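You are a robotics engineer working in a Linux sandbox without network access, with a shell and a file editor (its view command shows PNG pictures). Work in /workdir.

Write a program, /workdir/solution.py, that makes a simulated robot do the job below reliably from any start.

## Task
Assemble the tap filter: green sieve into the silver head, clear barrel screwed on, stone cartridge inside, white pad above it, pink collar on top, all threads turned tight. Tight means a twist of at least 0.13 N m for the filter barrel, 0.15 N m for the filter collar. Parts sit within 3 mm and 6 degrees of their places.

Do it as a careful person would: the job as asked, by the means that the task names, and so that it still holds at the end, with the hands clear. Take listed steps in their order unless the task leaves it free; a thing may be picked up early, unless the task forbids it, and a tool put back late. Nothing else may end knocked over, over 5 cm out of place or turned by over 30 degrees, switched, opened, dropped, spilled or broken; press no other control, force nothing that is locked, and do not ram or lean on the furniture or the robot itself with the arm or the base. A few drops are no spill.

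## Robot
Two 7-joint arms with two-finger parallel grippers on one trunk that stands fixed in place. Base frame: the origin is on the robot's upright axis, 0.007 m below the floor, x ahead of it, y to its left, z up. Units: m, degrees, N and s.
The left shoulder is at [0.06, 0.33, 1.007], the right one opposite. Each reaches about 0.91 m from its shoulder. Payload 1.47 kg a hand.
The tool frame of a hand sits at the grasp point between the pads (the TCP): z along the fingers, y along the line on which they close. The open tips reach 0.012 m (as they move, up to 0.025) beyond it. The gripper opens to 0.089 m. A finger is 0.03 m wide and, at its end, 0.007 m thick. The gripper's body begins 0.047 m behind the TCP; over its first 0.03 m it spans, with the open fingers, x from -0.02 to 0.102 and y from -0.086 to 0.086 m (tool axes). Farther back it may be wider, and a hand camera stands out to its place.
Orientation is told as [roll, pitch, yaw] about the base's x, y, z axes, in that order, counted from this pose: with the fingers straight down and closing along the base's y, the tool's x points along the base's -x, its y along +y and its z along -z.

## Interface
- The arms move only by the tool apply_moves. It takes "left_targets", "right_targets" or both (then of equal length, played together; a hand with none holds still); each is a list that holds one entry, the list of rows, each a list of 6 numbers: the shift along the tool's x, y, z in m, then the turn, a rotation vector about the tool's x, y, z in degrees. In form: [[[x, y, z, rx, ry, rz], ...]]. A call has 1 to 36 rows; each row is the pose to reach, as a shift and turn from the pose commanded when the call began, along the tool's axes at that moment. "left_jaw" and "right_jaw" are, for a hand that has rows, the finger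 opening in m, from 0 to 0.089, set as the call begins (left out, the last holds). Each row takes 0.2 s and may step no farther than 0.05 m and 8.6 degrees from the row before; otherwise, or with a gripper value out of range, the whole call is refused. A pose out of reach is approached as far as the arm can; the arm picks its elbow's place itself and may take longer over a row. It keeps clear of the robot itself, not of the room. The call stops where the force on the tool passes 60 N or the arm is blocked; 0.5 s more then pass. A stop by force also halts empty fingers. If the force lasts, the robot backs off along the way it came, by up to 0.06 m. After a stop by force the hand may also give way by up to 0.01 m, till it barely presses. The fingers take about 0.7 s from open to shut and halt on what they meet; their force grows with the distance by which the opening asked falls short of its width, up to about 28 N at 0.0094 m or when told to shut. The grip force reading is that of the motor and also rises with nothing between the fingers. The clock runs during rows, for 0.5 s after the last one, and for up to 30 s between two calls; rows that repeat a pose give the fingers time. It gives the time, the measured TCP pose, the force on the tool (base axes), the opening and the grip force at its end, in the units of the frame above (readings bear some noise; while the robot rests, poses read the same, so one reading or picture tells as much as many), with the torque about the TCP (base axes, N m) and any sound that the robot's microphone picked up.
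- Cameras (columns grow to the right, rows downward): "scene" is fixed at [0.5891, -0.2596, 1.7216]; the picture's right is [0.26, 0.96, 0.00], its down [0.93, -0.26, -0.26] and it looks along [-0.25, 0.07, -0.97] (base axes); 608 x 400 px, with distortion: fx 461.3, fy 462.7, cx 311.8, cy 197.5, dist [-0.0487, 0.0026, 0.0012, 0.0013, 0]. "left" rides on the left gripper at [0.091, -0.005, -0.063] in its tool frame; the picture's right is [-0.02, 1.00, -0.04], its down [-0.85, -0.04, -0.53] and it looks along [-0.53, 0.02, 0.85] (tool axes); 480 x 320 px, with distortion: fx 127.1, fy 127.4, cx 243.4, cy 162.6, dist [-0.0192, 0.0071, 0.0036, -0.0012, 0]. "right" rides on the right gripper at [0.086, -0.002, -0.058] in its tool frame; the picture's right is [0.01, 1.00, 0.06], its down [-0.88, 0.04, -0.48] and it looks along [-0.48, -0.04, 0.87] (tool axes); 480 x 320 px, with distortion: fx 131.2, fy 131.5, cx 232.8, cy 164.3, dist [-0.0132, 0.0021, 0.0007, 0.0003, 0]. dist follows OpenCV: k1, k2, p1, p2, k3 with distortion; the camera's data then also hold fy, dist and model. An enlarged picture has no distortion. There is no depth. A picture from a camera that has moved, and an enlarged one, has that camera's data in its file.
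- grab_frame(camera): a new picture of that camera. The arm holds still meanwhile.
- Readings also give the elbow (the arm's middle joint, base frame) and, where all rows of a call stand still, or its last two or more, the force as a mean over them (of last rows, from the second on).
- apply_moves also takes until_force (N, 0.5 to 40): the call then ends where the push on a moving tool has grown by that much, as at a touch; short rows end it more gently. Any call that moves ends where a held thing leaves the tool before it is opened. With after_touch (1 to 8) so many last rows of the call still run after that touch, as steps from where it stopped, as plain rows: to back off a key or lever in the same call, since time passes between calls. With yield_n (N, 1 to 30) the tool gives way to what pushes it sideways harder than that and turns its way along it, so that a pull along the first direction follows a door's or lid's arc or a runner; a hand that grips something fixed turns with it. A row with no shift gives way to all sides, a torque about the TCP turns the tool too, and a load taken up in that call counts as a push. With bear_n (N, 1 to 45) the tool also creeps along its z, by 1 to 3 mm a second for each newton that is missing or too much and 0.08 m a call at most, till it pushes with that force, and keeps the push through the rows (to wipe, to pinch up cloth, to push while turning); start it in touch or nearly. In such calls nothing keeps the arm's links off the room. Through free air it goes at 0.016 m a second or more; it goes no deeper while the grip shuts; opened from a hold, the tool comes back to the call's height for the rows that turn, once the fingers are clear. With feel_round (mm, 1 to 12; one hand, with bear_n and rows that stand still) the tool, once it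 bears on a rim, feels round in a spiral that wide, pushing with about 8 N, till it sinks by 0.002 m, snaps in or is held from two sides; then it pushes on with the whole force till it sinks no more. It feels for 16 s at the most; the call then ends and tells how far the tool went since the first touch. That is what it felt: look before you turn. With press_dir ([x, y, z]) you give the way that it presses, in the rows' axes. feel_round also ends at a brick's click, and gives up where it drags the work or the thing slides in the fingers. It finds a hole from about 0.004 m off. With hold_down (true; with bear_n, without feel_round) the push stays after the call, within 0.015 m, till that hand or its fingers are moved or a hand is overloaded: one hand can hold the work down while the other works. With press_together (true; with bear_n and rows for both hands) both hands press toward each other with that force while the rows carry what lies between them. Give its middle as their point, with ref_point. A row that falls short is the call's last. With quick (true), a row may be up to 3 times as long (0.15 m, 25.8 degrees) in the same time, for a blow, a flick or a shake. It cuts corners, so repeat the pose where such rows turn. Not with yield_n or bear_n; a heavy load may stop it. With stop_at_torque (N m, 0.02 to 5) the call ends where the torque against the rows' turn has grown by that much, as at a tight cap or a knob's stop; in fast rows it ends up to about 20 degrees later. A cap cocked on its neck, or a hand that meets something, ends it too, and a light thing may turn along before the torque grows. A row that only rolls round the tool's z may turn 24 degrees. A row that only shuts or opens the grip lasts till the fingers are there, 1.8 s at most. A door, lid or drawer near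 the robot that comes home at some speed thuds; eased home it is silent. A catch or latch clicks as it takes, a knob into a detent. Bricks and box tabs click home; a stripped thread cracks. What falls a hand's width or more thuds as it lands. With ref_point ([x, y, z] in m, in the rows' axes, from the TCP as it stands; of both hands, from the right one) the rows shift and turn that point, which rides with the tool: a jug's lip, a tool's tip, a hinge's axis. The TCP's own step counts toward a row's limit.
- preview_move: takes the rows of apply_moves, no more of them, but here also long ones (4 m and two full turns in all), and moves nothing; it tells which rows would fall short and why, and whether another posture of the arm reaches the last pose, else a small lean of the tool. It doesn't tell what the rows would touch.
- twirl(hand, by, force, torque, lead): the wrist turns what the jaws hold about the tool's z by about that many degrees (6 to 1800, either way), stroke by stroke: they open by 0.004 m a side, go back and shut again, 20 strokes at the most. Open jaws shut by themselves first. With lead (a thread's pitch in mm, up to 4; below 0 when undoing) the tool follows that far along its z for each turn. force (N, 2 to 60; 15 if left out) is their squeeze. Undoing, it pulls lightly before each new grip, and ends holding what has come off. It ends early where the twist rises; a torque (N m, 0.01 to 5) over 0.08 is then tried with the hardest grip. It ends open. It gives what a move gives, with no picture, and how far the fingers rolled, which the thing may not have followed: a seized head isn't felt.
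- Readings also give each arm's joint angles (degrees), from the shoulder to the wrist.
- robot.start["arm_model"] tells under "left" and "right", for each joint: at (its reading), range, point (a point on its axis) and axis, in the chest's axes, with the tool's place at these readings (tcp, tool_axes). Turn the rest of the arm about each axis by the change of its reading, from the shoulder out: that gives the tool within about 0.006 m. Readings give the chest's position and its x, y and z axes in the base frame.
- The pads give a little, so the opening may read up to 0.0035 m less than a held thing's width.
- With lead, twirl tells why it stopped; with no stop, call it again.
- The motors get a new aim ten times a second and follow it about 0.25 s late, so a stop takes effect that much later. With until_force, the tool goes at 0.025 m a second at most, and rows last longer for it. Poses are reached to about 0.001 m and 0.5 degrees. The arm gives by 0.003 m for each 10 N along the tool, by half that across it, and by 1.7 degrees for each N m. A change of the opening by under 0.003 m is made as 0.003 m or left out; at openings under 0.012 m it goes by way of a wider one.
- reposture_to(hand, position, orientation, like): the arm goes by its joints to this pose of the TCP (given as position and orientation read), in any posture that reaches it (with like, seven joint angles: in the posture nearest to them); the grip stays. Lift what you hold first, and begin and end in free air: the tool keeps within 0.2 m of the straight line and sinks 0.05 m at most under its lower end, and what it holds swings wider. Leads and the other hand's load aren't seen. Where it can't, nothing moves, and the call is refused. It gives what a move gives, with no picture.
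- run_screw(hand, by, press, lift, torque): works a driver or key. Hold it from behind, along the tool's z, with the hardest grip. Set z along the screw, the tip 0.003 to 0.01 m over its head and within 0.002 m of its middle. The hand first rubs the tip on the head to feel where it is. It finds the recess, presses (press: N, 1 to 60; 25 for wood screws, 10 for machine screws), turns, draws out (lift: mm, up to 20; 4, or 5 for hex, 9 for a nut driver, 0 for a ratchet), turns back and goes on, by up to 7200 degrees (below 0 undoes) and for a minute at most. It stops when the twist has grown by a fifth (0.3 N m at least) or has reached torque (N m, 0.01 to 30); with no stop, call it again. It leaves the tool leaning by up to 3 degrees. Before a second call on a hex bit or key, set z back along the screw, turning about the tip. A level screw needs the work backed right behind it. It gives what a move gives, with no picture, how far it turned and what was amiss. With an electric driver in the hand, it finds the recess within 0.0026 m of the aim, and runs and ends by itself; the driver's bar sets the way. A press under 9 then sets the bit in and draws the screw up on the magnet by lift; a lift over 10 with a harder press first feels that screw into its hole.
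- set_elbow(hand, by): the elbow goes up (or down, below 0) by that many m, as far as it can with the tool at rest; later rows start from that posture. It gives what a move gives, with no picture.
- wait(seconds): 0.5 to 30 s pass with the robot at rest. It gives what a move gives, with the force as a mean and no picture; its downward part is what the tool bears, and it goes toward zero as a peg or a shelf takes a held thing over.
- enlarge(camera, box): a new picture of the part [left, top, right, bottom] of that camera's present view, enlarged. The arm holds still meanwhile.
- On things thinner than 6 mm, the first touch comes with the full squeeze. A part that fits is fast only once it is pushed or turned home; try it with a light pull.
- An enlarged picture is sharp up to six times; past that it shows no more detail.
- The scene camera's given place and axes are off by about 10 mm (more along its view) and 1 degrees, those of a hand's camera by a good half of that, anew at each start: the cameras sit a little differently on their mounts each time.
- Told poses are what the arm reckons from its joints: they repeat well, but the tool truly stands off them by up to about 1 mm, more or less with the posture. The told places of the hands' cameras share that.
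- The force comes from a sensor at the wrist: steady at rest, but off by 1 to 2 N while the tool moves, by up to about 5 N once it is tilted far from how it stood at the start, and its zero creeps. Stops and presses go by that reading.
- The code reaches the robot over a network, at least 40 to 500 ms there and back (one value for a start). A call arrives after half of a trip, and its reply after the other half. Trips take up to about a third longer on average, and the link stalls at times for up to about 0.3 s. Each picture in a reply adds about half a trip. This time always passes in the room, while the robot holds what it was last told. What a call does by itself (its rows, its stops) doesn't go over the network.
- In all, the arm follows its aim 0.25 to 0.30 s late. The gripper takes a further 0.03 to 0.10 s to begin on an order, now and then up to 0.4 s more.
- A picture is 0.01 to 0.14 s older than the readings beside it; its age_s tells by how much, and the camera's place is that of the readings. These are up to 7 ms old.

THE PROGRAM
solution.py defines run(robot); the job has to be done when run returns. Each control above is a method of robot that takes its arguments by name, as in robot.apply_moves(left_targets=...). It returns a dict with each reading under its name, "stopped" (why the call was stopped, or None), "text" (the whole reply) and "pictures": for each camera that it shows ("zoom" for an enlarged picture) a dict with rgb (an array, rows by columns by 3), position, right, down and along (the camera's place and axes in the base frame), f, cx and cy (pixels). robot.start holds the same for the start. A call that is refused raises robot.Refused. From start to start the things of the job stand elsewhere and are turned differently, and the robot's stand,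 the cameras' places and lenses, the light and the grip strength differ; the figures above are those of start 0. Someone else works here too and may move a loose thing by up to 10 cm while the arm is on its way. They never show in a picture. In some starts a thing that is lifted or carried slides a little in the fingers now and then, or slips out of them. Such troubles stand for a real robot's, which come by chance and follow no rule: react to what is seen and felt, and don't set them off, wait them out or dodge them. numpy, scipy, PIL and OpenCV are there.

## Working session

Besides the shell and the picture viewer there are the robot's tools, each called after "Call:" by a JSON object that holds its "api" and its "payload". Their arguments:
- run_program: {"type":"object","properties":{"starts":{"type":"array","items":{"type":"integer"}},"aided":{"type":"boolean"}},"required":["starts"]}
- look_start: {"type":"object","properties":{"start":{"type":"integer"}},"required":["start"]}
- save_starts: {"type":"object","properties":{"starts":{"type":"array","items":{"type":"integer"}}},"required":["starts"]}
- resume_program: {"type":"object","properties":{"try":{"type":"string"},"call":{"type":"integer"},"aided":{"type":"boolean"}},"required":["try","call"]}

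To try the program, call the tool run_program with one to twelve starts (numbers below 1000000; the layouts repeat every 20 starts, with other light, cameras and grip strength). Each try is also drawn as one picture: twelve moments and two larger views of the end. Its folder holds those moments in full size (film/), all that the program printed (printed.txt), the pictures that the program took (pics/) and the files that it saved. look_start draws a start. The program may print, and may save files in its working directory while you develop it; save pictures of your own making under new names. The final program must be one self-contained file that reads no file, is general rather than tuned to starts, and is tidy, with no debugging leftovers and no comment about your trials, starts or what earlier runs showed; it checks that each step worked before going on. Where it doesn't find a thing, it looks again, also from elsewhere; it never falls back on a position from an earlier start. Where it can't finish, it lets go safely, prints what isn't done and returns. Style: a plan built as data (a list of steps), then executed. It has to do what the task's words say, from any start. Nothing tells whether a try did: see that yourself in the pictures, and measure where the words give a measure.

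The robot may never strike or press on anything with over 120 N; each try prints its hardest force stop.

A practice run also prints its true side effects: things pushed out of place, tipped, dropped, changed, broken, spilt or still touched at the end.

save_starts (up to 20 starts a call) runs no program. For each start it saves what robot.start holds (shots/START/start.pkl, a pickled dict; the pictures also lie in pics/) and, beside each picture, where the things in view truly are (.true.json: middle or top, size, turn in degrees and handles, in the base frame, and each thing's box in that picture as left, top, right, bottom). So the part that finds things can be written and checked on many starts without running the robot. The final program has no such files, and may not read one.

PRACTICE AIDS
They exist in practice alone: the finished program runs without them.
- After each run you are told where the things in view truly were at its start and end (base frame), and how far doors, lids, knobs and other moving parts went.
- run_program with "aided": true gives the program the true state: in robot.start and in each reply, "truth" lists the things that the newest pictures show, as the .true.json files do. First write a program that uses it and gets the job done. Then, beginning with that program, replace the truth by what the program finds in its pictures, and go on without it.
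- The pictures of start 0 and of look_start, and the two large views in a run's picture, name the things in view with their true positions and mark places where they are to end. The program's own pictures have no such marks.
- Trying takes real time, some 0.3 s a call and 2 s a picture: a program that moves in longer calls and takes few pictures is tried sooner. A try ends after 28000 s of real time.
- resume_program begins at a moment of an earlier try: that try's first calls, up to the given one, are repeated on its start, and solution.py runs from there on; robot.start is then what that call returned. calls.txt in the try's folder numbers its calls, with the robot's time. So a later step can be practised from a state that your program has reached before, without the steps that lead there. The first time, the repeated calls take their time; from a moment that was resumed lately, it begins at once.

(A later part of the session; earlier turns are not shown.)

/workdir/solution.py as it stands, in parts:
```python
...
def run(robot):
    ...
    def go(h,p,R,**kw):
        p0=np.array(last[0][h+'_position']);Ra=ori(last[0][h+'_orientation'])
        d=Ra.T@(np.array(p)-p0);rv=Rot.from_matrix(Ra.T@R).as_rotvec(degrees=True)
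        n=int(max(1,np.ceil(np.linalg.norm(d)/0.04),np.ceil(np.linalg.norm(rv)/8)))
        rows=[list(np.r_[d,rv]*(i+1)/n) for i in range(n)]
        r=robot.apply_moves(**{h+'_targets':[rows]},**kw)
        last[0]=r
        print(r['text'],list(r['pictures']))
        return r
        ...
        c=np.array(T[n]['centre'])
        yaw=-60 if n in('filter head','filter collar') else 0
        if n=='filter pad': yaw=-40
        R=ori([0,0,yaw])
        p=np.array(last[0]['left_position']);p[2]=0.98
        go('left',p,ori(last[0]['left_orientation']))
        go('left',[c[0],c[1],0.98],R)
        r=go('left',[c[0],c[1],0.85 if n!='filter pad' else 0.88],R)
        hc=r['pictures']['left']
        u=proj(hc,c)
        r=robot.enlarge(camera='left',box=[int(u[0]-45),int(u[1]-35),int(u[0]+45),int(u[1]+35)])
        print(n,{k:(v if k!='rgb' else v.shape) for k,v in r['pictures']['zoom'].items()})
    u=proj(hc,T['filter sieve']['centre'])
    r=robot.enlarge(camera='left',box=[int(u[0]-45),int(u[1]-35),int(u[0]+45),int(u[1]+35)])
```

```bash
cd /workdir; head -c 5000 runs/002_start0/printed.txt | cut -c1-600; cat runs/002_start0/calls.txt; ls runs/002_start0/*; sed -i "s/hc=r\['pictures'\]\['left'\]/hc=robot.grab_frame(camera='left')['pictures']['left']/; s/print(r\['text'\],list(r\['pictures'\]))/print(r[h+'_position'],r['stopped'])/" solution.py
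```

```text
['Refused', '_answer', '_n', 'start']
{'filter head': {'name': 'filter head', 'centre': [0.377, -0.393, 0.77], 'size': [0.048, 0.048, 0.025], 'yaw': -4.0, 'tilt': 0, 'foot_top_z': [0.757, 0.782]}, 'filter sieve': {'name': 'filter sieve', 'centre': [0.29, -0.438, 0.767], 'size': [0.032, 0.032, 0.02], 'yaw': 91.0, 'tilt': 0, 'foot_top_z': [0.757, 0.778]}, 'stone cartridge': {'name': 'stone cartridge', 'centre': [0.485, -0.142, 0.774], 'size': [0.04, 0.04, 0.033], 'yaw': 43.0, 'tilt': 0, 'foot_top_z': [0.757, 0.79]}, 'filter pad': {'name': 'filter pad', 'centre': [0.598, -0.332, 0.763], 'size': [0.039, 0.039, 0.011], 'yaw': 31.0, 'ti
filter head {'position': array([ 0.5891, -0.2596,  1.7216]), 'right': array([0.2641, 0.9645, 0.    ]), 'down': array([ 0.9312, -0.255 , -0.2604]), 'along': array([-0.2512,  0.0688, -0.9655]), 'f': 4569.5, 'cx': 1186.8, 'cy': -193.1, 'age_s': 0.07, 'rgb': (397, 608, 3)}
filter sieve {'position': array([ 0.5891, -0.2596,  1.7216]), 'right': array([0.2641, 0.9645, 0.    ]), 'down': array([ 0.9312, -0.255 , -0.2604]), 'along': array([-0.2512,  0.0688, -0.9655]), 'f': 4559.8, 'cx': 1474.1, 'cy': 134.4, 'age_s': 0.095, 'rgb': (397, 608, 3)}
filter barrel {'position': array([ 0.5891, -0.2596,  1.7216]), 'right': array([0.2641, 0.9645, 0.    ]), 'down': array([ 0.9312, -0.255 , -0.2604]), 'along': array([-0.2512,  0.0688, -0.9655]), 'f': 4589.0, 'cx': -405.1, 'cy': 114.1, 'age_s': 0.063, 'rgb': (397, 608, 3)}
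stone cartridge {'position': array([ 0.5891, -0.2596,  1.7216]), 'right': array([0.2641, 0.9645, 0.    ]), 'down': array([ 0.9312, -0.255 , -0.2604]), 'along': array([-0.2512,  0.0688, -0.9655]), 'f': 4579.2, 'cx': -105.5, 'cy': -371.5, 'age_s': 0.058, 'rgb': (397, 608, 3)}
filter pad {'position': array([ 0.5891, -0.2596,  1.7216]), 'right': array([0.2641, 0.9645, 0.    ]), 'down': array([ 0.9312, -0.255 , -0.2604]), 'along': array([-0.2512,  0.0688, -0.9655]), 'f': 4512.0, 'cx': 647.0, 'cy': -1158.0, 'age_s': 0.053, 'rgb': (397, 608, 3)}
filter collar {'position': array([ 0.5891, -0.2596,  1.7216]), 'right': array([0.2641, 0.9645, 0.    ]), 'down': array([ 0.9312, -0.255 , -0.2604]), 'along': array([-0.2512,  0.0688, -0.9655]), 'f': 4579.2, 'cx': 809.2, 'cy': 84.3, 'age_s': 0.057, 'rgb': (397, 608, 3)}
9.93 times; it has an f, cx and cy of its own
time_s: 5.4
left_position: [0.4624, -0.008, 0.9806]
left_orientation: [0.0, 0.0, 0.0]
left_force: [-0.1, -0.1, 0.3]
left_torque: [0.01, -0.02, -0.01]
left_finger_gap: 0.0888
left_gripper_force: 0.1
left_joint angles: [30.7, 10.3, 10.1, 102.3, -1.9, 67.6, -138.6]
left_elbow: [0.1439, 0.269, 1.2862]
right_position: [0.3846, -0.512, 1.0815]
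right_orientation: [0.0, 0.0, 0.0]
right_force: [0.0, 0.0, 0.0]
right_torque: [-0.01, 0.0, 0.0]
right_finger_gap: 0.0888
right_gripper_force: 0.0
right_joint angles: [-62.4, -23.5, 26.3, 118.4, 10.3, 83.0, 140.7]
right_elbow: [0.046, -0.2539, 1.2942]
left joints allow a turn about the tool's z of: [40.0, -320.0]
chest position: [0.0, 0.0001, 1.007]
chest axes: [[1.0, 0.0, 0.0001], [0.0, 1.0, 0.0], [-0.0001, 0.0, 1.0]] []
time_s: 6.8
left_position: [0.4039, -0.0533, 0.9794]
left_orientation: [0.0, -0.2, 0.1]
left_force: [0.4, 0.2, 0.0]
left_torque: [-0.02, 0.05, 0.01]
left_finger_gap: 0.0888
left_gripper_force: 0.0
left_joint angles: [35.3, 8.3, 13.8, 105.1, -2.3, 66.8, -130.1]
left_elbow: [0.1289, 0.2661, 1.2899]
right_position: [0.3849, -0.512, 1.0814]
right_orientation: [0.0, 0.0, 0.0]
right_force: [0.2, -0.1, -0.1]
right_torque: [0.01, 0.02, 0.0]
right_finger_gap: 0.0888
right_gripper_force: 0.1
right_joint angles: [-62.4, -23.5, 26.3, 118.4, 10.3, 83.0, 140.7]
right_elbow: [0.046, -0.2539, 1.2942]
left joints allow a turn about the tool's z o
1 0.2 s enlarge
2 0.9 s enlarge
3 1.6 s enlarge
4 2.3 s enlarge
5 3.0 s enlarge
6 3.6 s enlarge
7 5.4 s apply_moves
8 6.8 s apply_moves
9 8.6 s apply_moves
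runs/002_start0/calls.txt
runs/002_start0/film.png
runs/002_start0/printed.txt
runs/002_start0/solution.py

runs/002_start0/film:
00_0s.png
01_0s.png
02_0s.png
03_5s.png
04_5s.png
05_5s.png
06_5s.png
07_5s.png
08_5s.png
09_9s.png
10_9s.png
11_9s.png

runs/002_start0/pics:
000_left.json
000_left.png
000_right.json
000_right.png
000_scene.json
000_scene.png
001_zoom.json
001_zoom.png
002_zoom.json
002_zoom.png
003_zoom.json
003_zoom.png
004_zoom.json
004_zoom.png
005_zoom.json
005_zoom.png
006_zoom.json
006_zoom.png
```

Call:
{"api": "run_program", "payload": {"starts": [0], "aided": true}}

```text
start 0: the program ran to its end; ended at 38 s after 32 calls; force stops 0; side effects: none; picture: runs/003_start0/film.png
truly, at the start (base frame, m): filter head middle [0.377, -0.393, 0.77], turned -4.0 degrees; filter sieve middle [0.29, -0.438, 0.767], turned 91.0 degrees; stone cartridge middle [0.485, -0.142, 0.774], turned 43.0 degrees; filter pad middle [0.598, -0.332, 0.763], turned 31.0 degrees; filter barrel middle [0.403, -0.054, 0.784], turned -112.0 degrees; filter collar middle [0.34, -0.301, 0.77], turned -56.0 degrees; dial middle [0.615, -0.03, 0.805], turned to 0.0 degrees (shut 0.0, open 355.0); kitchen scale tare button middle [0.542, 0.041, 0.776], slid to -0.0 (shut 0.0, open 0.002); kitchen timer middle [0.615, -0.03, 0.774], turned -76.0 degrees; measuring jug middle [0.629, -0.194, 0.83], turned -115.0 degrees; kitchen scale middle [0.572, 0.138, 0.766], turned -50.0 degrees
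truly, at the end (base frame, m): filter head middle [0.377, -0.393, 0.77], turned -4.0 degrees; filter sieve middle [0.29, -0.438, 0.767], turned 91.0 degrees; stone cartridge middle [0.485, -0.142, 0.774], turned 43.0 degrees; filter pad middle [0.598, -0.332, 0.763], turned 31.0 degrees; filter barrel middle [0.454, -0.053, 0.784], turned -111.0 degrees; filter collar middle [0.34, -0.301, 0.77], turned -56.0 degrees; measuring jug middle [0.629, -0.194, 0.83], turned -115.0 degrees; dial middle [0.615, -0.03, 0.805], turned to 0.0 degrees (shut 0.0, open 355.0); kitchen timer middle [0.615, -0.03, 0.774], turned -76.0 degrees; kitchen scale tare button middle [0.542, 0.041, 0.776], slid to -0.0 (shut 0.0, open 0.002)
truly, parts that move: dial turns from 0 (shut) to 355 (open) degrees: 0 at the start, 0 to 0 on the way, 0 at the end; kitchen scale tare button slides from 0 (shut) to 2 (open) mm: -0 at the start, -0 to -0 on the way, -0 at the end; top drawer slides from 0 (shut) to 380 (open) mm: 0 at the start, 0 to 0 on the way, 0 at the end; rice cooker heat dial turns from 210 (shut) to 0 (open) degrees: 210 at the start, 210 to 210 on the way, 210 at the end; food cupboard door turns from 0 (shut) to 88 (open) degrees: 0 at the start, 0 to 0 on the way, 0 at the end
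-0.2512,  0.0688, -0.9655]), 'f': 4579.2, 'cx': -105.5, 'cy': -371.5, 'age_s': 0.068, 'rgb': (397, 608, 3)}
filter pad {'position': array([ 0.5891, -0.2596,  1.7216]), 'right': array([0.2641, 0.9645, 0.    ]), 'down': array([ 0.9312, -0.255 , -0.2604]), 'along': array([-0.2512,  0.0688, -0.9655]), 'f': 4512.0, 'cx': 647.0, 'cy': -1158.0, 'age_s': 0.063, 'rgb': (397, 608, 3)}
filter collar {'position': array([ 0.5891, -0.2596,  1.7216]), 'right': array([0.2641, 0.9645, 0.    ]), 'down': array([ 0.9312, -0.255 , -0.2604]), 'along': array([-0.2512,  0.0688, -0.9655]), 'f': 4579.2, 'cx': 809.2, 'cy': 84.3, 'age_s': 0.057, 'rgb': (397, 608, 3)}
9.93 times; it has an f, cx and cy of its own
[0.4624, -0.008, 0.9806] None
[0.4039, -0.0533, 0.9794] None
[0.4025, -0.0543, 0.8506] None
filter barrel {'position': array([ 0.3108, -0.0597,  0.9119]), 'right': array([0.0213, 0.999 , 0.0387]), 'down': array([ 0.8469, -0.0386,  0.5303]), 'along': array([ 0.5313,  0.0214, -0.8469]), 'f': 580.7, 'cx': 232.3, 'cy': 126.8, 'age_s': 0.04, 'rgb': (320, 480, 3)}
[0.4027, -0.0539, 0.9792] None
[0.4848, -0.142, 0.9804] None
[0.4856, -0.1423, 0.85] None
stone cartridge {'position': array([ 0.3942, -0.1473,  0.9127]), 'right': array([0.0224, 0.9989, 0.0398]), 'down': array([ 0.8487, -0.04  ,  0.5274]), 'along': array([ 0.5285,  0.0219, -0.8487]), 'f': 580.0, 'cx': 236.7, 'cy': 149.8, 'age_s': 0.035, 'rgb': (320, 480, 3)}
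[0.484, -0.1415, 0.9792] None
[0.5109, -0.1879, 0.9793] None
[0.5118, -0.1889, 0.9792] None
filter pad {'position': array([ 0.4204, -0.1773,  1.0401]), 'right': array([0.1951, 0.98  , 0.0368]), 'down': array([ 0.8261, -0.1845,  0.5325]), 'along': array([ 0.5287, -0.0735, -0.8456]), 'f': 579.4, 'cx': 462.1, 'cy': 118.5, 'age_s': 0.042, 'rgb': (320, 480, 3)}
[0.5114, -0.1887, 0.9792] None
[0.3396, -0.2993, 0.9792] None
[0.3395, -0.3015, 0.8502] None
filter collar {'position': array([ 0.2902, -0.2255,  0.9132]), 'right': array([0.8755, 0.4816, 0.0396]), 'down': array([ 0.3913, -0.7547,  0.5266]), 'along': array([ 0.2835, -0.4456, -0.8492]), 'f': 580.0, 'cx': 236.9, 'cy': 158.9, 'age_s': 0.013, 'rgb': (320, 480, 3)}
[0.3391, -0.3006, 0.9632] None
[0.3406, -0.3009, 0.9634] None
[0.3399, -0.3019, 0.9607] None
filter head {'position': array([ 0.2904, -0.2256,  1.0233]), 'right': array([0.8755, 0.4816, 0.0395]), 'down': array([ 0.3917, -0.755 ,  0.5258]), 'along': array([ 0.2831, -0.4448, -0.8497]), 'f': 580.7, 'cx': 269.0, 'cy': 113.0, 'age_s': 0.038, 'rgb': (320, 480, 3)}
```

```bash
cd /workdir; ls runs/003_start0/pics/*.png; cat > mont.py <<'EOF'
import sys, cv2, numpy as np
def mont(files,out,cols=3,w=480,label=True):
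    ims=[]
    for f in files:
        im=cv2.imread(f) if isinstance(f,str) else f
        h=int(w*2/3)
        s=min(w/im.shape[1],h/im.shape[0])
        im=cv2.resize(im,None,fx=s,fy=s,interpolation=cv2.INTER_AREA if s<1 else cv2.INTER_CUBIC)
        c=np.zeros((h,w,3),np.uint8);c[:im.shape[0],:im.shape[1]]=im[:h,:w]
        if label and isinstance(f,str): cv2.putText(c,f.split('/')[-1][:-4],(3,14),0,0.45,(0,255,255),1)
        ims.append(c)
    while len(ims)%cols: ims.append(np.zeros_like(ims[0]))
    cv2.imwrite(out,np.vstack([np.hstack(ims[i:i+cols]) for i in range(0,len(ims),cols)]))
if __name__=='__main__':
    mont(sys.argv[4:],sys.argv[1],int(sys.argv[2]),int(sys.argv[3]))
EOF
python3 mont.py tmp/a.png 3 480 runs/003_start0/pics/00[1-6]_zoom.png; python3 mont.py tmp/b.png 3 480 $(ls runs/003_start0/pics/*.png | tail -n 11)
```

```text
runs/003_start0/pics/000_left.png
runs/003_start0/pics/000_right.png
runs/003_start0/pics/000_scene.png
runs/003_start0/pics/001_zoom.png
runs/003_start0/pics/002_zoom.png
runs/003_start0/pics/003_zoom.png
runs/003_start0/pics/004_zoom.png
runs/003_start0/pics/005_zoom.png
runs/003_start0/pics/006_zoom.png
runs/003_start0/pics/011_left.png
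runs/003_start0/pics/012_zoom.png
runs/003_start0/pics/017_left.png
runs/003_start0/pics/018_zoom.png
runs/003_start0/pics/024_left.png
runs/003_start0/pics/025_zoom.png
runs/003_start0/pics/030_left.png
runs/003_start0/pics/031_zoom.png
runs/003_start0/pics/036_left.png
runs/003_start0/pics/037_zoom.png
runs/003_start0/pics/038_zoom.png
```

View /workdir/tmp/a.png

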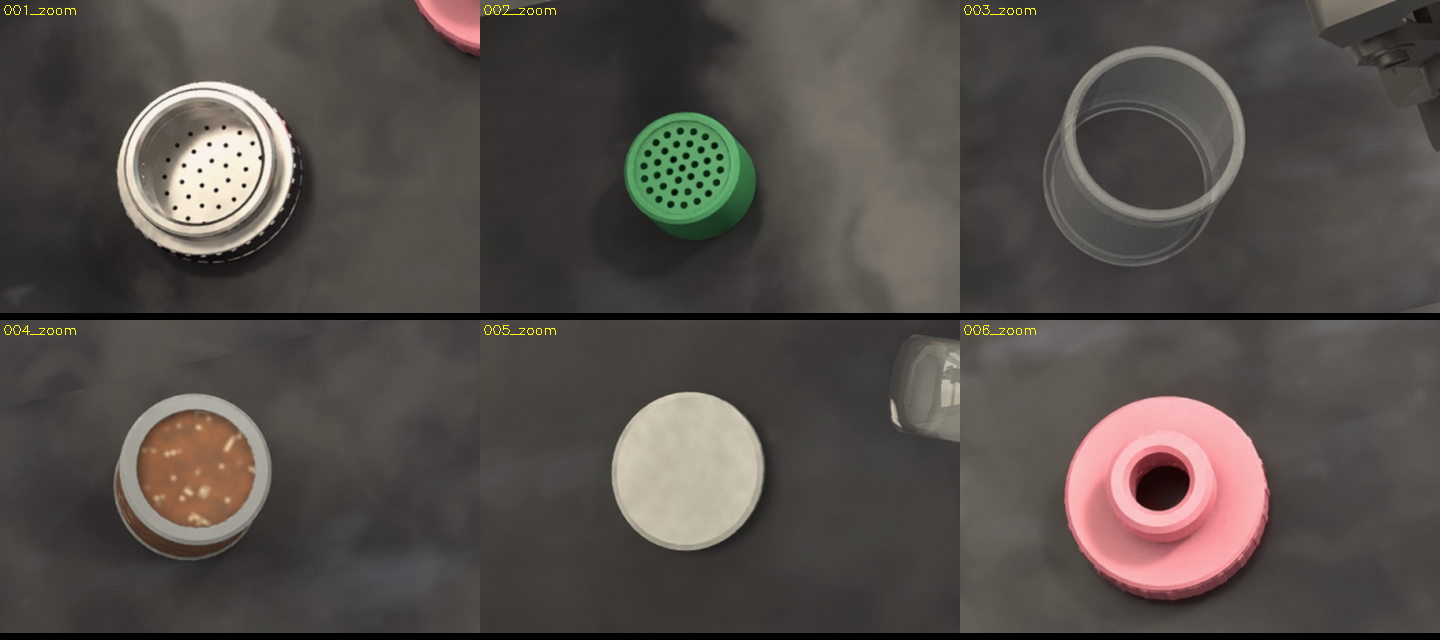

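View /workdir/tmp/b.png

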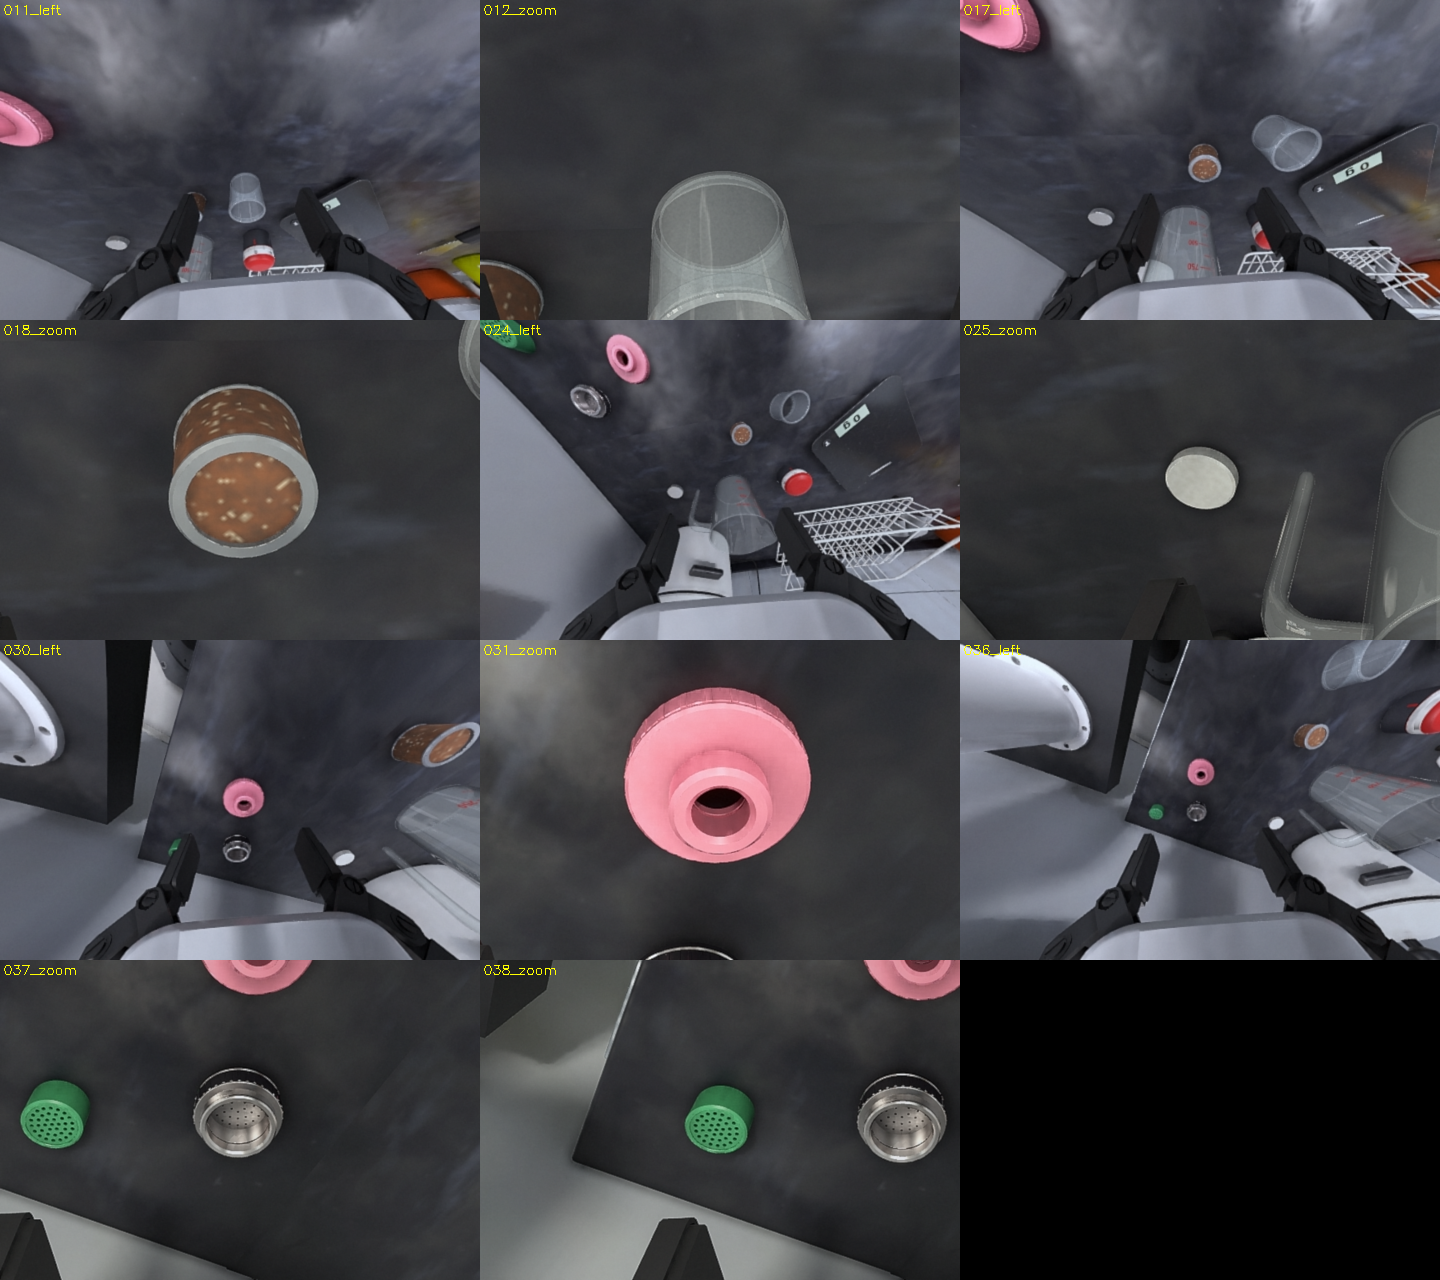

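View /workdir/runs/003_start0/film.png

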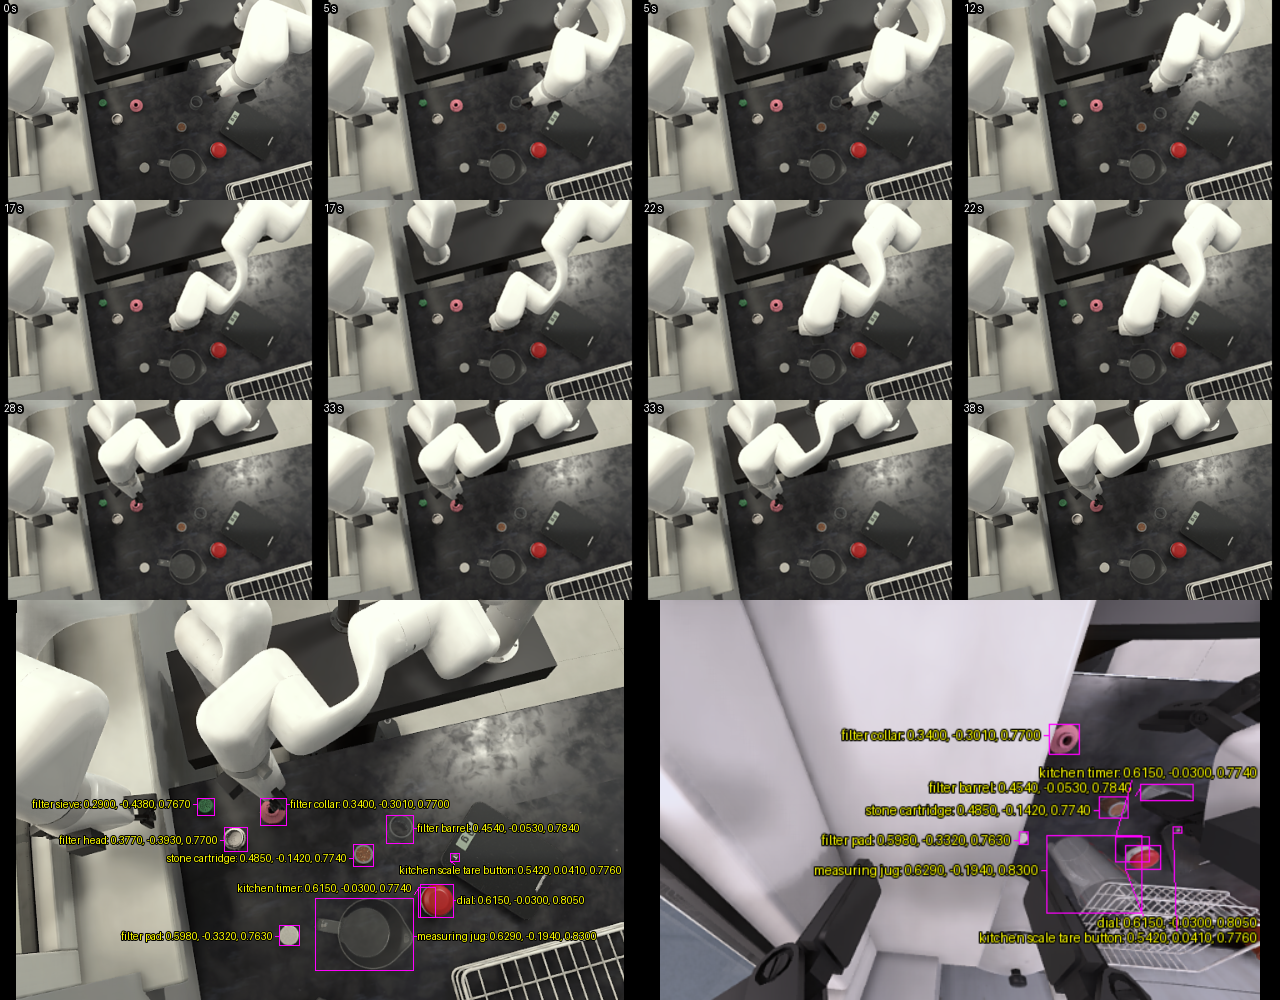

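Call:
{"api": "save_starts", "payload": {"starts": [20,21,22,23,24,25,26,27,28,29,30,31,32,33,34,35,36,37,38,39]}}

```text
shots/20: start.pkl, pics/000_scene.true.json, pics/000_right.true.json, pics/000_left.true.json
shots/21: start.pkl, pics/000_scene.true.json, pics/000_right.true.json, pics/000_left.true.json
shots/22: start.pkl, pics/000_scene.true.json, pics/000_right.true.json, pics/000_left.true.json
shots/23: start.pkl, pics/000_scene.true.json, pics/000_right.true.json, pics/000_left.true.json
shots/24: start.pkl, pics/000_scene.true.json, pics/000_right.true.json, pics/000_left.true.json
shots/25: start.pkl, pics/000_scene.true.json, pics/000_right.true.json, pics/000_left.true.json
shots/26: start.pkl, pics/000_scene.true.json, pics/000_right.true.json, pics/000_left.true.json
shots/27: start.pkl, pics/000_scene.true.json, pics/000_right.true.json, pics/000_left.true.json
shots/28: start.pkl, pics/000_scene.true.json, pics/000_right.true.json, pics/000_left.true.json
shots/29: start.pkl, pics/000_scene.true.json, pics/000_right.true.json, pics/000_left.true.json
shots/30: start.pkl, pics/000_scene.true.json, pics/000_right.true.json, pics/000_left.true.json
shots/31: start.pkl, pics/000_scene.true.json, pics/000_right.true.json, pics/000_left.true.json
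shots/32: start.pkl, pics/000_scene.true.json, pics/000_right.true.json, pics/000_left.true.json
shots/33: start.pkl, pics/000_scene.true.json, pics/000_right.true.json, pics/000_left.true.json
shots/34: start.pkl, pics/000_scene.true.json, pics/000_right.true.json, pics/000_left.true.json
shots/35: start.pkl, pics/000_scene.true.json, pics/000_right.true.json, pics/000_left.true.json
shots/36: start.pkl, pics/000_scene.true.json, pics/000_right.true.json, pics/000_left.true.json
shots/37: start.pkl, pics/000_scene.true.json, pics/000_right.true.json, pics/000_left.true.json
shots/38: start.pkl, pics/000_scene.true.json, pics/000_right.true.json, pics/000_left.true.json
shots/39: start.pkl, pics/000_scene.true.json, pics/000_right.true.json, pics/000_left.true.json
```

```bash
cd /workdir; cat > common.py <<'EOF'
import pickle, json, numpy as np, cv2
def load(s):
    d=pickle.load(open(f'/workdir/shots/{s}/start.pkl','rb'))
    th={}
    for c in ['left','right','scene']:
        for t in json.load(open(f'/workdir/shots/{s}/pics/000_{c}.true.json'))['things']:
            th.setdefault(t['name'],t)
    return d,th
def loadpic(f):
    f=f[:-4] if f.endswith('.png') else f
    d=json.load(open(f+'.json'))
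    for k in ('position','right','down','along','dist'):
        if k in d: d[k]=np.array(d[k])
    d['rgb']=cv2.imread(f+'.png')[:,:,::-1].copy()
    return d
EOF
python3 -c "
from common import *
for s in [0,20,1,21,2,22,3,23,16,36]:
    d,th=load(s)
    print(s,d['left_position'],d['right_position'],d['pictures']['scene']['position'],d['pictures']['scene']['f'],[ (th[n]['centre'],th[n]['size'][0],th[n]['yaw']) for n in ['filter pad','filter barrel']])
for s in range(40):
    d,th=load(s)
    print(s,[t['tilt'] for t in th.values() if 'tilt' in t], d['left_joint angles'],d['right_joint angles'],d['pictures']['left']['f'],d['pictures']['right']['f'],d['pictures']['scene']['f']) if s<20 or any(t.get('tilt') for t in th.values()) else None
"
```

```text
0 [0.4628, -0.0077, 1.0829] [0.3847, -0.5121, 1.0815] [ 0.5891 -0.2596  1.7216] 461.3 [([0.598, -0.332, 0.763], 0.039, 31.0), ([0.403, -0.054, 0.784], 0.046, -112.0)]
20 [0.4567, -0.0735, 1.0254] [0.3672, -0.4004, 1.0878] [ 0.1966 -0.0685  2.0506] 506.3 [([0.598, -0.332, 0.763], 0.039, 31.0), ([0.403, -0.054, 0.784], 0.046, -112.0)]
1 [0.3654, 0.1406, 1.0962] [0.4273, -0.1775, 1.0686] [0.8767 0.0897 1.6955] 370.1 [([0.909, 0.144, 0.763], 0.04, -138.0), ([0.672, -0.137, 0.785], 0.046, 105.0)]
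21 [0.4286, 0.1742, 1.0055] [0.4306, -0.1694, 1.0746] [0.6949 0.0167 1.7282] 401.9 [([0.909, 0.144, 0.763], 0.04, -138.0), ([0.672, -0.137, 0.785], 0.046, 105.0)]
2 [0.4592, 0.0526, 1.0034] [0.4337, -0.3117, 1.0528] [ 0.8777 -0.1187  1.6201] 483.5 [([0.606, -0.149, 0.762], 0.036, -90.0), ([0.796, -0.095, 0.782], 0.042, 78.0)]
22 [0.4942, 0.066, 1.1041] [0.4323, -0.3145, 1.0108] [ 0.8556 -0.3657  1.6278] 421.6 [([0.606, -0.149, 0.762], 0.036, -90.0), ([0.796, -0.095, 0.782], 0.042, 78.0)]
3 [0.4513, 0.1027, 1.0347] [0.4458, -0.2937, 1.0014] [ 0.3153 -0.1293  1.7016] 374.4 [([0.509, -0.083, 0.762], 0.039, 91.0), ([0.413, -0.229, 0.784], 0.045, 120.0)]
23 [0.4527, 0.0958, 1.0286] [0.4405, -0.3537, 1.1056] [0.5461 0.0515 1.6762] 415.3 [([0.509, -0.083, 0.762], 0.039, 91.0), ([0.413, -0.229, 0.784], 0.045, 120.0)]
16 [0.4497, 0.1101, 0.9893] [0.4093, -0.2144, 1.0403] [ 0.946  -0.1761  1.9663] 506.3 [([0.674, -0.268, 0.749], 0.041, -158.0), ([0.723, -0.042, 0.771], 0.047, 50.0)]
36 [0.3772, 0.1042, 1.0906] [0.4325, -0.2366, 1.0766] [0.5293 0.0362 1.692 ] 508.7 [([0.674, -0.268, 0.749], 0.041, -158.0), ([0.723, -0.042, 0.771], 0.047, 50.0)]
0 [0, 0, 0, 0, 0, 0, 0, 0, 0] [31.5, 9.8, 9.6, 86.0, -1.7, 84.3, -138.9] [-62.4, -23.5, 26.3, 118.4, 10.3, 83.0, 140.7] 127.1 131.2 461.3
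1 [0, 0, 0, 0, 0, 0] [65.0, -25.9, -25.3, 117.8, -10.8, 85.9, -137.3] [65.6, -20.2, -35.9, 116.2, -11.8, 80.6, -146.7] 173.8 145.6 370.1
2 [0, 0, 0, 0, 0, 0] [24.5, 1.9, 10.6, 108.8, -0.7, 69.3, -145.1] [68.9, -36.7, -49.5, 121.7, -27.1, 84.7, -151.6] 118.3 143.8 483.5
3 [0, 0, 0, 0, 0, 0, 0, 0, 0] [29.9, -5.2, 0.2, 111.5, 0.0, 73.7, -149.9] [62.7, -27.5, -48.7, 127.8, -21.4, 72.4, -155.9] 137.4 208.3 374.4
4 [0, 0, 0, 0, 0, 0, 0] [36.8, -8.3, 4.0, 110.6, 0.7, 77.7, -139.4] [85.7, -38.8, -66.0, 115.0, -35.2, 84.3, -150.6] 152.2 148.0 526.8
5 [0, 0, 0, 0, 0, 0] [50.9, -18.3, -13.1, 114.1, -4.1, 83.9, -141.1] [64.5, -31.6, -35.9, 121.0, -18.0, 85.7, -145.8] 126.4 166.3 494.5
6 [0, 0, 0, 0, 0, 0, 0] [85.9, -52.0, -55.6, 121.2, -40.6, 93.6, -139.0] [35.4, -10.7, 3.7, 111.5, 0.7, 79.1, -141.0] 126.6 167.1 526.8
7 [0, 0, 0, 0, 0, 0, 0, 0, 0] [50.7, -14.4, -22.9, 114.6, -5.7, 78.8, -150.4] [65.5, -24.7, -36.9, 121.3, -14.8, 79.2, -146.0] 172.1 124.6 467.0
8 [0, 0, 0, 0, 0, 0] [46.0, 6.4, 4.4, 88.9, -0.5, 84.8, -129.6] [-78.7, -23.0, 45.0, 124.4, 16.8, 73.0, 138.9] 143.9 137.8 537.4
9 [0, 0, 0, 0, 0, 0, 0] [26.1, 10.4, 15.8, 82.0, -2.8, 87.9, -138.3] [52.8, -52.3, -23.7, 144.8, -18.5, 85.2, -140.4] 153.5 150.8 425.3
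10 [0, 0, 0, 0, 0, 0, 0, 0, 0] [37.2, -10.6, 2.2, 111.6, 0.4, 79.0, -140.8] [84.6, -44.2, -52.5, 123.8, -33.6, 87.4, -136.6] 130.8 116.2 532.1
11 [0, 0, 0, 0, 0, 0, 0, 0, 0] [45.3, 4.5, 3.9, 93.8, -0.2, 81.7, -130.7] [-67.1, -19.2, 42.5, 124.8, 13.6, 70.1, 149.1] 140.6 147.4 526.8
12 [0, 0, 0, 0, 0, 0, 0, 0, 0] [33.8, 11.5, 8.6, 89.8, -1.5, 78.9, -137.3] [-65.1, -18.6, 40.5, 126.8, 12.9, 68.1, 149.0] 144.6 126.3 537.4
13 [0, 0, 0, 0, 0, 0, 0, 0, 0] [30.2, -3.4, 0.5, 117.0, 0.0, 66.3, -149.5] [65.2, -25.3, -35.9, 117.0, -14.6, 84.1, -146.4] 127.8 125.5 537.4
14 [0, 0, 0, 0, 0, 0, 0, 0] [36.4, -11.2, 2.6, 113.6, 0.5, 77.6, -141.2] [-60.1, -27.9, 49.6, 130.4, 22.4, 69.9, 157.9] 166.4 138.0 537.4
15 [0, 0, 0, 0, 0, 0, 0, 0] [38.7, 18.9, 9.3, 81.7, -3.1, 79.7, -132.0] [-58.1, -39.8, 31.0, 123.7, 19.3, 91.7, 147.3] 154.1 144.6 519.6
16 [0, 0, 0, 0, 0, 0] [28.3, -5.1, 1.1, 118.9, 0.1, 66.2, -150.7] [65.0, -28.5, -37.5, 125.6, -17.3, 78.3, -145.6] 149.9 159.9 506.3
17 [0, 0, 0, 0, 0, 0, 0] [46.4, 5.8, 3.6, 94.4, -0.4, 79.8, -129.9] [-72.1, -22.1, 44.0, 125.3, 16.1, 71.8, 144.7] 140.6 129.8 516.4
18 [0, 0, 0, 0, 0, 0] [48.1, -15.4, -9.8, 114.1, -2.6, 81.1, -140.9] [66.6, -34.7, -48.8, 127.4, -25.9, 78.3, -150.9] 157.6 141.4 411.0
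19 [0, 0, 0, 0, 0, 0] [37.3, 2.2, 10.5, 95.4, -0.4, 82.3, -132.1] [-55.1, -41.4, 21.3, 142.5, 14.5, 77.1, 138.2] 160.3 146.8 516.4
```

```bash
cd /workdir; mkdir -p exp; cat > exp/lib.py <<'EOF'
import numpy as np, cv2, json
from scipy.spatial.transform import Rotation as Rot
np.set_printoptions(precision=4,suppress=True,linewidth=160)
R0=np.diag([-1.,1,-1])
def ori(o): return Rot.from_euler('xyz',o,degrees=True).as_matrix()@R0
def proj(cam,p):
    d=np.array(p)-cam['position']
    z=d@cam['along']
    return np.array([cam['cx']+cam['f']*(d@cam['right'])/z,cam['cy']+cam['f']*(d@cam['down'])/z])
KEYS=('time_s','left_','right_','chest','left joints','right joints')
class X:
    def __init__(s,robot):
        s.r=robot;s.last=robot.start;s.T={};s.note(robot.start)
    def note(s,r):
        for t in r.get('truth') or []: s.T[t['name'].split()[-1]]=t
        if 'left_position' in r: s.last=r
        return r
    def show(s,tag,h,r):
        extra=[l for l in r['text'].split('\n') if not l.startswith(KEYS)]
        print(tag,'t',r['time_s'],r[h+'_position'],r[h+'_orientation'],'F',r[h+'_force'],'M',r[h+'_torque'],'gap',r[h+'_finger_gap'],r[h+'_gripper_force'],'j7',r[h+'_joint angles'][6],r['stopped'],extra)
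    def pose(s,h): return np.array(s.last[h+'_position']),ori(s.last[h+'_orientation'])
    def rows(s,h,rows,tag='rows',jaw=None,**kw):
        if jaw is not None: kw[h+'_jaw']=float(jaw)
        r=s.note(s.r.apply_moves(**{h+'_targets':[[[float(v) for v in q] for q in rows]]},**kw))
        if tag: s.show(tag,h,r)
        return r
    def go(s,h,p,R=None,step=0.04,tag='go',settle=2,**kw):
        p0,Ra=s.pose(h)
        if R is None: R=Ra
        d=Ra.T@(np.array(p)-p0);rv=Rot.from_matrix(Ra.T@R).as_rotvec(degrees=True)
        n=int(max(1,np.ceil(np.linalg.norm(d)/step),np.ceil(np.linalg.norm(rv)/8)))
        rows=[np.r_[d,rv]*min(i+1,n)/n for i in range(n+settle)]
        return s.rows(h,rows,tag,**kw)
    def jaw(s,h,g,n=3): return s.rows(h,[[0]*6]*n,'jaw',jaw=g)
    def zoom(s,h,c,half=0.05):
        cam=s.note(s.r.grab_frame(camera=h))['pictures'][h]
        u=proj(cam,c);w=max(40,cam['f']*half/((np.array(c)-cam['position'])@cam['along'])*1.5)
        return s.note(s.r.enlarge(camera=h,box=[int(u[0]-w),int(u[1]-w*2/3),int(u[0]+w),int(u[1]+w*2/3)]))['pictures']['zoom']
    def truth(s,h,*names):
        s.note(s.r.grab_frame(camera=h))
        for n in names: print('   truth',n,{k:s.T[n][k] for k in ('centre','yaw','tilt','foot_top_z')})
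    def c(s,n): return np.array(s.T[n]['centre'])
EOF
cat > exp/e1.py <<'EOF'
def run(robot):
    x=X(robot);h='right'
    x.go('left',[0.35,0.35,1.08])
    z0=x.T['head']['foot_top_z'][0]
    R=ori([0,0,0])
    def pick(n,zg):
        c=x.c(n);d=x.T[n]['size'][0]
        x.go(h,[c[0],c[1],z0+0.13],R,jaw=0.075)
        x.truth(h,n);c=x.c(n)
        x.go(h,[c[0],c[1],z0+0.10],R)
        x.zoom(h,x.c(n));c=x.c(n)
        x.go(h,[c[0],c[1],z0+zg],R);x.go(h,[c[0],c[1],z0+zg],R)
        x.jaw(h,0)
        x.go(h,[c[0],c[1],z0+0.14],R)
        x.truth(h,n)
        return x.c(n)-x.pose(h)[0]
    # touch the counter with several openings
    for g in (0.089,0.05,0.03):
        x.go(h,[0.53,-0.16,z0+0.04],R,jaw=g) if g<0.08 else (x.go(h,[0.53,-0.16,z0+0.14],R),x.go(h,[0.53,-0.16,z0+0.04],R))
        x.go(h,[0.53,-0.16,z0+0.005],R,step=0.0012,until_force=3,tag='touch',settle=0)
        x.rows(h,[[0]*6]*3)
        x.go(h,[0.53,-0.16,z0+0.04],R)
    x.go(h,[0.53,-0.16,z0+0.14],R)
    off=pick('sieve',0.036)
    c=x.c('head')
    x.go(h,[c[0]-off[0],c[1]-off[1],z0+0.14],R)
    x.zoom(h,x.c('head'));c=x.c('head')
    x.go(h,[c[0]-off[0],c[1]-off[1],z0+0.036+0.028],R)
    x.zoom(h,x.c('head')+[0,0,0.01])
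    x.go(h,[c[0]-off[0],c[1]-off[1],z0+0.036],R,step=0.001,until_force=4,tag='insert',settle=0)
    x.truth(h,'head','sieve')
    x.rows(h,[[0]*6]*3,'feel',bear_n=8,feel_round=4)
    x.zoom(h,x.c('head')+[0,0,0.01]);x.truth(h,'head','sieve')
    x.rows(h,[[0,0,-0.004,0,0,0]]*2)
    x.jaw(h,0.05)
    x.go(h,x.pose(h)[0]+[0,0,0.05],R)
    x.zoom(h,x.c('head'));x.truth(h,'head','sieve')
    x.go(h,x.pose(h)[0]+[0,0,0.04],R)
    off=pick('barrel',0.05)
    c=x.c('head')
    x.go(h,[c[0]-off[0],c[1]-off[1],z0+0.14],R)
    x.go(h,[c[0]-off[0],c[1]-off[1],z0+0.05+0.03],R)
    x.zoom(h,x.c('head')+[0,0,0.02])
    x.go(h,[c[0]-off[0],c[1]-off[1],z0+0.05+0.01],R,step=0.001,until_force=4,tag='insert',settle=0)
    x.truth(h,'head','barrel')
    x.rows(h,[[0]*6]*3,'feel',bear_n=8,feel_round=4)
    x.zoom(h,x.c('head')+[0,0,0.02]);x.truth(h,'head','barrel')
    for i in range(4):
        x.rows(h,[[0,0,0,0,0,5*k] for k in range(1,7)],'turn',bear_n=15,stop_at_torque=0.2)
        x.truth(h,'head','barrel')
EOF
cat exp/lib.py exp/e1.py > solution.py
```

```text
(no output)
```

Call:
{"api": "run_program", "payload": {"starts": [10], "aided": true}}

```text
start 10: the program ran to its end; ended at 123 s after 72 calls; force stops 0; side effects: tf barrel is still touched; picture: runs/005_start10/film.png
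truly, at the start (base frame, m): filter head middle [0.503, -0.077, 0.768], turned 68.0 degrees; filter sieve middle [0.475, -0.338, 0.766], turned -8.0 degrees; stone cartridge middle [0.472, -0.216, 0.772], turned -42.0 degrees; filter pad middle [0.335, -0.409, 0.761], turned 69.0 degrees; filter barrel middle [0.427, -0.037, 0.782], turned -16.0 degrees; filter collar middle [0.543, -0.258, 0.768], turned -50.0 degrees; measuring jug middle [0.662, -0.283, 0.828], turned -145.0 degrees; kitchen scale tare button middle [0.594, 0.066, 0.775], slid to -0.0 (shut 0.0, open 0.002); dial middle [0.704, -0.122, 0.803], turned to 0.0 degrees (shut 0.0, open 355.0); kitchen timer middle [0.704, -0.122, 0.773], turned -122.0 degrees; kitchen scale middle [0.66, 0.144, 0.765], turned -73.0 degrees; rice cooker heat dial middle [0.764, -0.392, 0.807], turned to 210.0 degrees (shut 210.0, open 0.0)
truly, at the end (base frame, m): filter head middle [0.505, -0.08, 0.768], turned 73.0 degrees; filter sieve middle [0.505, -0.081, 0.769], turned -12.0 degrees; stone cartridge middle [0.472, -0.216, 0.772], turned -42.0 degrees; filter pad middle [0.335, -0.409, 0.761], turned 69.0 degrees; filter barrel middle [0.505, -0.08, 0.803], turned -136.0 degrees; filter collar middle [0.543, -0.258, 0.768], turned -50.0 degrees; kitchen scale tare button middle [0.594, 0.066, 0.775], slid to -0.0 (shut 0.0, open 0.002); dial middle [0.704, -0.122, 0.803], turned to 0.0 degrees (shut 0.0, open 355.0); kitchen timer middle [0.704, -0.122, 0.773], turned -122.0 degrees; measuring jug middle [0.662, -0.283, 0.828], turned -145.0 degrees; kitchen scale middle [0.66, 0.144, 0.765], turned -73.0 degrees; top drawer middle [0.529, 0.148, 0.625], slid to 0.0 (shut 0.0, open 0.38); rice cooker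 heat dial middle [0.764, -0.392, 0.807], turned to 210.0 degrees (shut 210.0, open 0.0); middle drawer middle [0.496, 0.15, 0.478], slid to 0.0329 (shut 0.0, open 0.38)
truly, parts that move: kitchen scale tare button slides from 0 (shut) to 2 (open) mm: -0 at the start, -0 to -0 on the way, -0 at the end; dial turns from 0 (shut) to 355 (open) degrees: 0 at the start, 0 to 0 on the way, 0 at the end; rice cooker heat dial turns from 210 (shut) to 0 (open) degrees: 210 at the start, 210 to 210 on the way, 210 at the end; top drawer slides from 0 (shut) to 380 (open) mm: 0 at the start, 0 to 0 on the way, 0 at the end; food cupboard door turns from 0 (shut) to 88 (open) degrees: 0 at the start, 0 to 0 on the way, 0 at the end; middle drawer slides from 0 (shut) to 380 (open) mm: 32.9 at the start, 32.9 to 32.9 on the way, 32.9 at the end
 0.0, -0.4] M [0.0, -0.02, 0.0] gap 0.0456 27.8 j7 -121.0 None []
insert t 95.8 [0.5029, -0.082, 0.8287] [0.4, 0.0, 0.0] F [-0.6, 0.4, 0.4] M [-0.06, -0.15, 0.0] gap 0.0456 28.1 j7 -120.5 stopped in row 10 (right hand): the force on the tool changed by as much as was asked; the commanded pose now lies on the row's line, as far along as the tool got ["stopped in row 10 (right hand): the force on the tool changed by as much as was asked; the commanded pose now lies on the row's line, as far along as the tool got"]
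   truth head {'centre': [0.502, -0.082, 0.768], 'yaw': 71.0, 'tilt': 1, 'foot_top_z': [0.756, 0.78]}
   truth barrel {'centre': [0.502, -0.082, 0.804], 'yaw': -16.0, 'tilt': 1, 'foot_top_z': [0.778, 0.83]}
feel t 113.5 [0.5034, -0.0822, 0.8284] [0.2, -0.4, -0.6] F [1.0, 1.0, 6.0] M [0.02, -0.05, -0.01] gap 0.0456 28.2 j7 -118.5 None ['the right tool went since the first touch: [-0.0005, -0.0015, -0.0001]']
   truth head {'centre': [0.503, -0.082, 0.768], 'yaw': 75.0, 'tilt': 0, 'foot_top_z': [0.756, 0.78]}
   truth barrel {'centre': [0.503, -0.082, 0.804], 'yaw': -17.0, 'tilt': 0, 'foot_top_z': [0.778, 0.83]}
turn t 116.3 [0.5039, -0.0813, 0.8283] [0.3, -0.2, -29.8] F [-0.2, -0.1, 13.8] M [-0.07, -0.03, 0.01] gap 0.0456 28.2 j7 -91.7 None []
   truth head {'centre': [0.504, -0.081, 0.768], 'yaw': 74.0, 'tilt': 0, 'foot_top_z': [0.756, 0.78]}
   truth barrel {'centre': [0.504, -0.081, 0.804], 'yaw': -46.0, 'tilt': 0, 'foot_top_z': [0.778, 0.83]}
turn t 118.5 [0.504, -0.0812, 0.8281] [0.4, 0.2, -59.8] F [-1.4, -0.2, 13.6] M [-0.22, -0.1, 0.01] gap 0.0456 28.0 j7 -64.5 None []
   truth head {'centre': [0.504, -0.081, 0.768], 'yaw': 74.0, 'tilt': 0, 'foot_top_z': [0.756, 0.78]}
   truth barrel {'centre': [0.504, -0.081, 0.803], 'yaw': -76.0, 'tilt': 0, 'foot_top_z': [0.777, 0.829]}
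turn t 120.7 [0.5043, -0.0808, 0.8279] [0.2, 0.1, -89.8] F [-1.7, -1.4, 16.9] M [-0.1, -0.04, 0.0] gap 0.0456 27.3 j7 -36.9 None []
   truth head {'centre': [0.504, -0.081, 0.768], 'yaw': 73.0, 'tilt': 0, 'foot_top_z': [0.756, 0.78]}
   truth barrel {'centre': [0.504, -0.081, 0.803], 'yaw': -106.0, 'tilt': 0, 'foot_top_z': [0.777, 0.829]}
turn t 122.9 [0.5047, -0.0806, 0.8279] [0.2, 0.4, -119.8] F [-2.2, -0.9, 15.5] M [-0.11, -0.05, 0.01] gap 0.0456 27.8 j7 -9.3 None []
   truth head {'centre': [0.505, -0.08, 0.768], 'yaw': 73.0, 'tilt': 0, 'foot_top_z': [0.756, 0.78]}
   truth barrel {'centre': [0.505, -0.08, 0.803], 'yaw': -136.0, 'tilt': 0, 'foot_top_z': [0.777, 0.829]}
```

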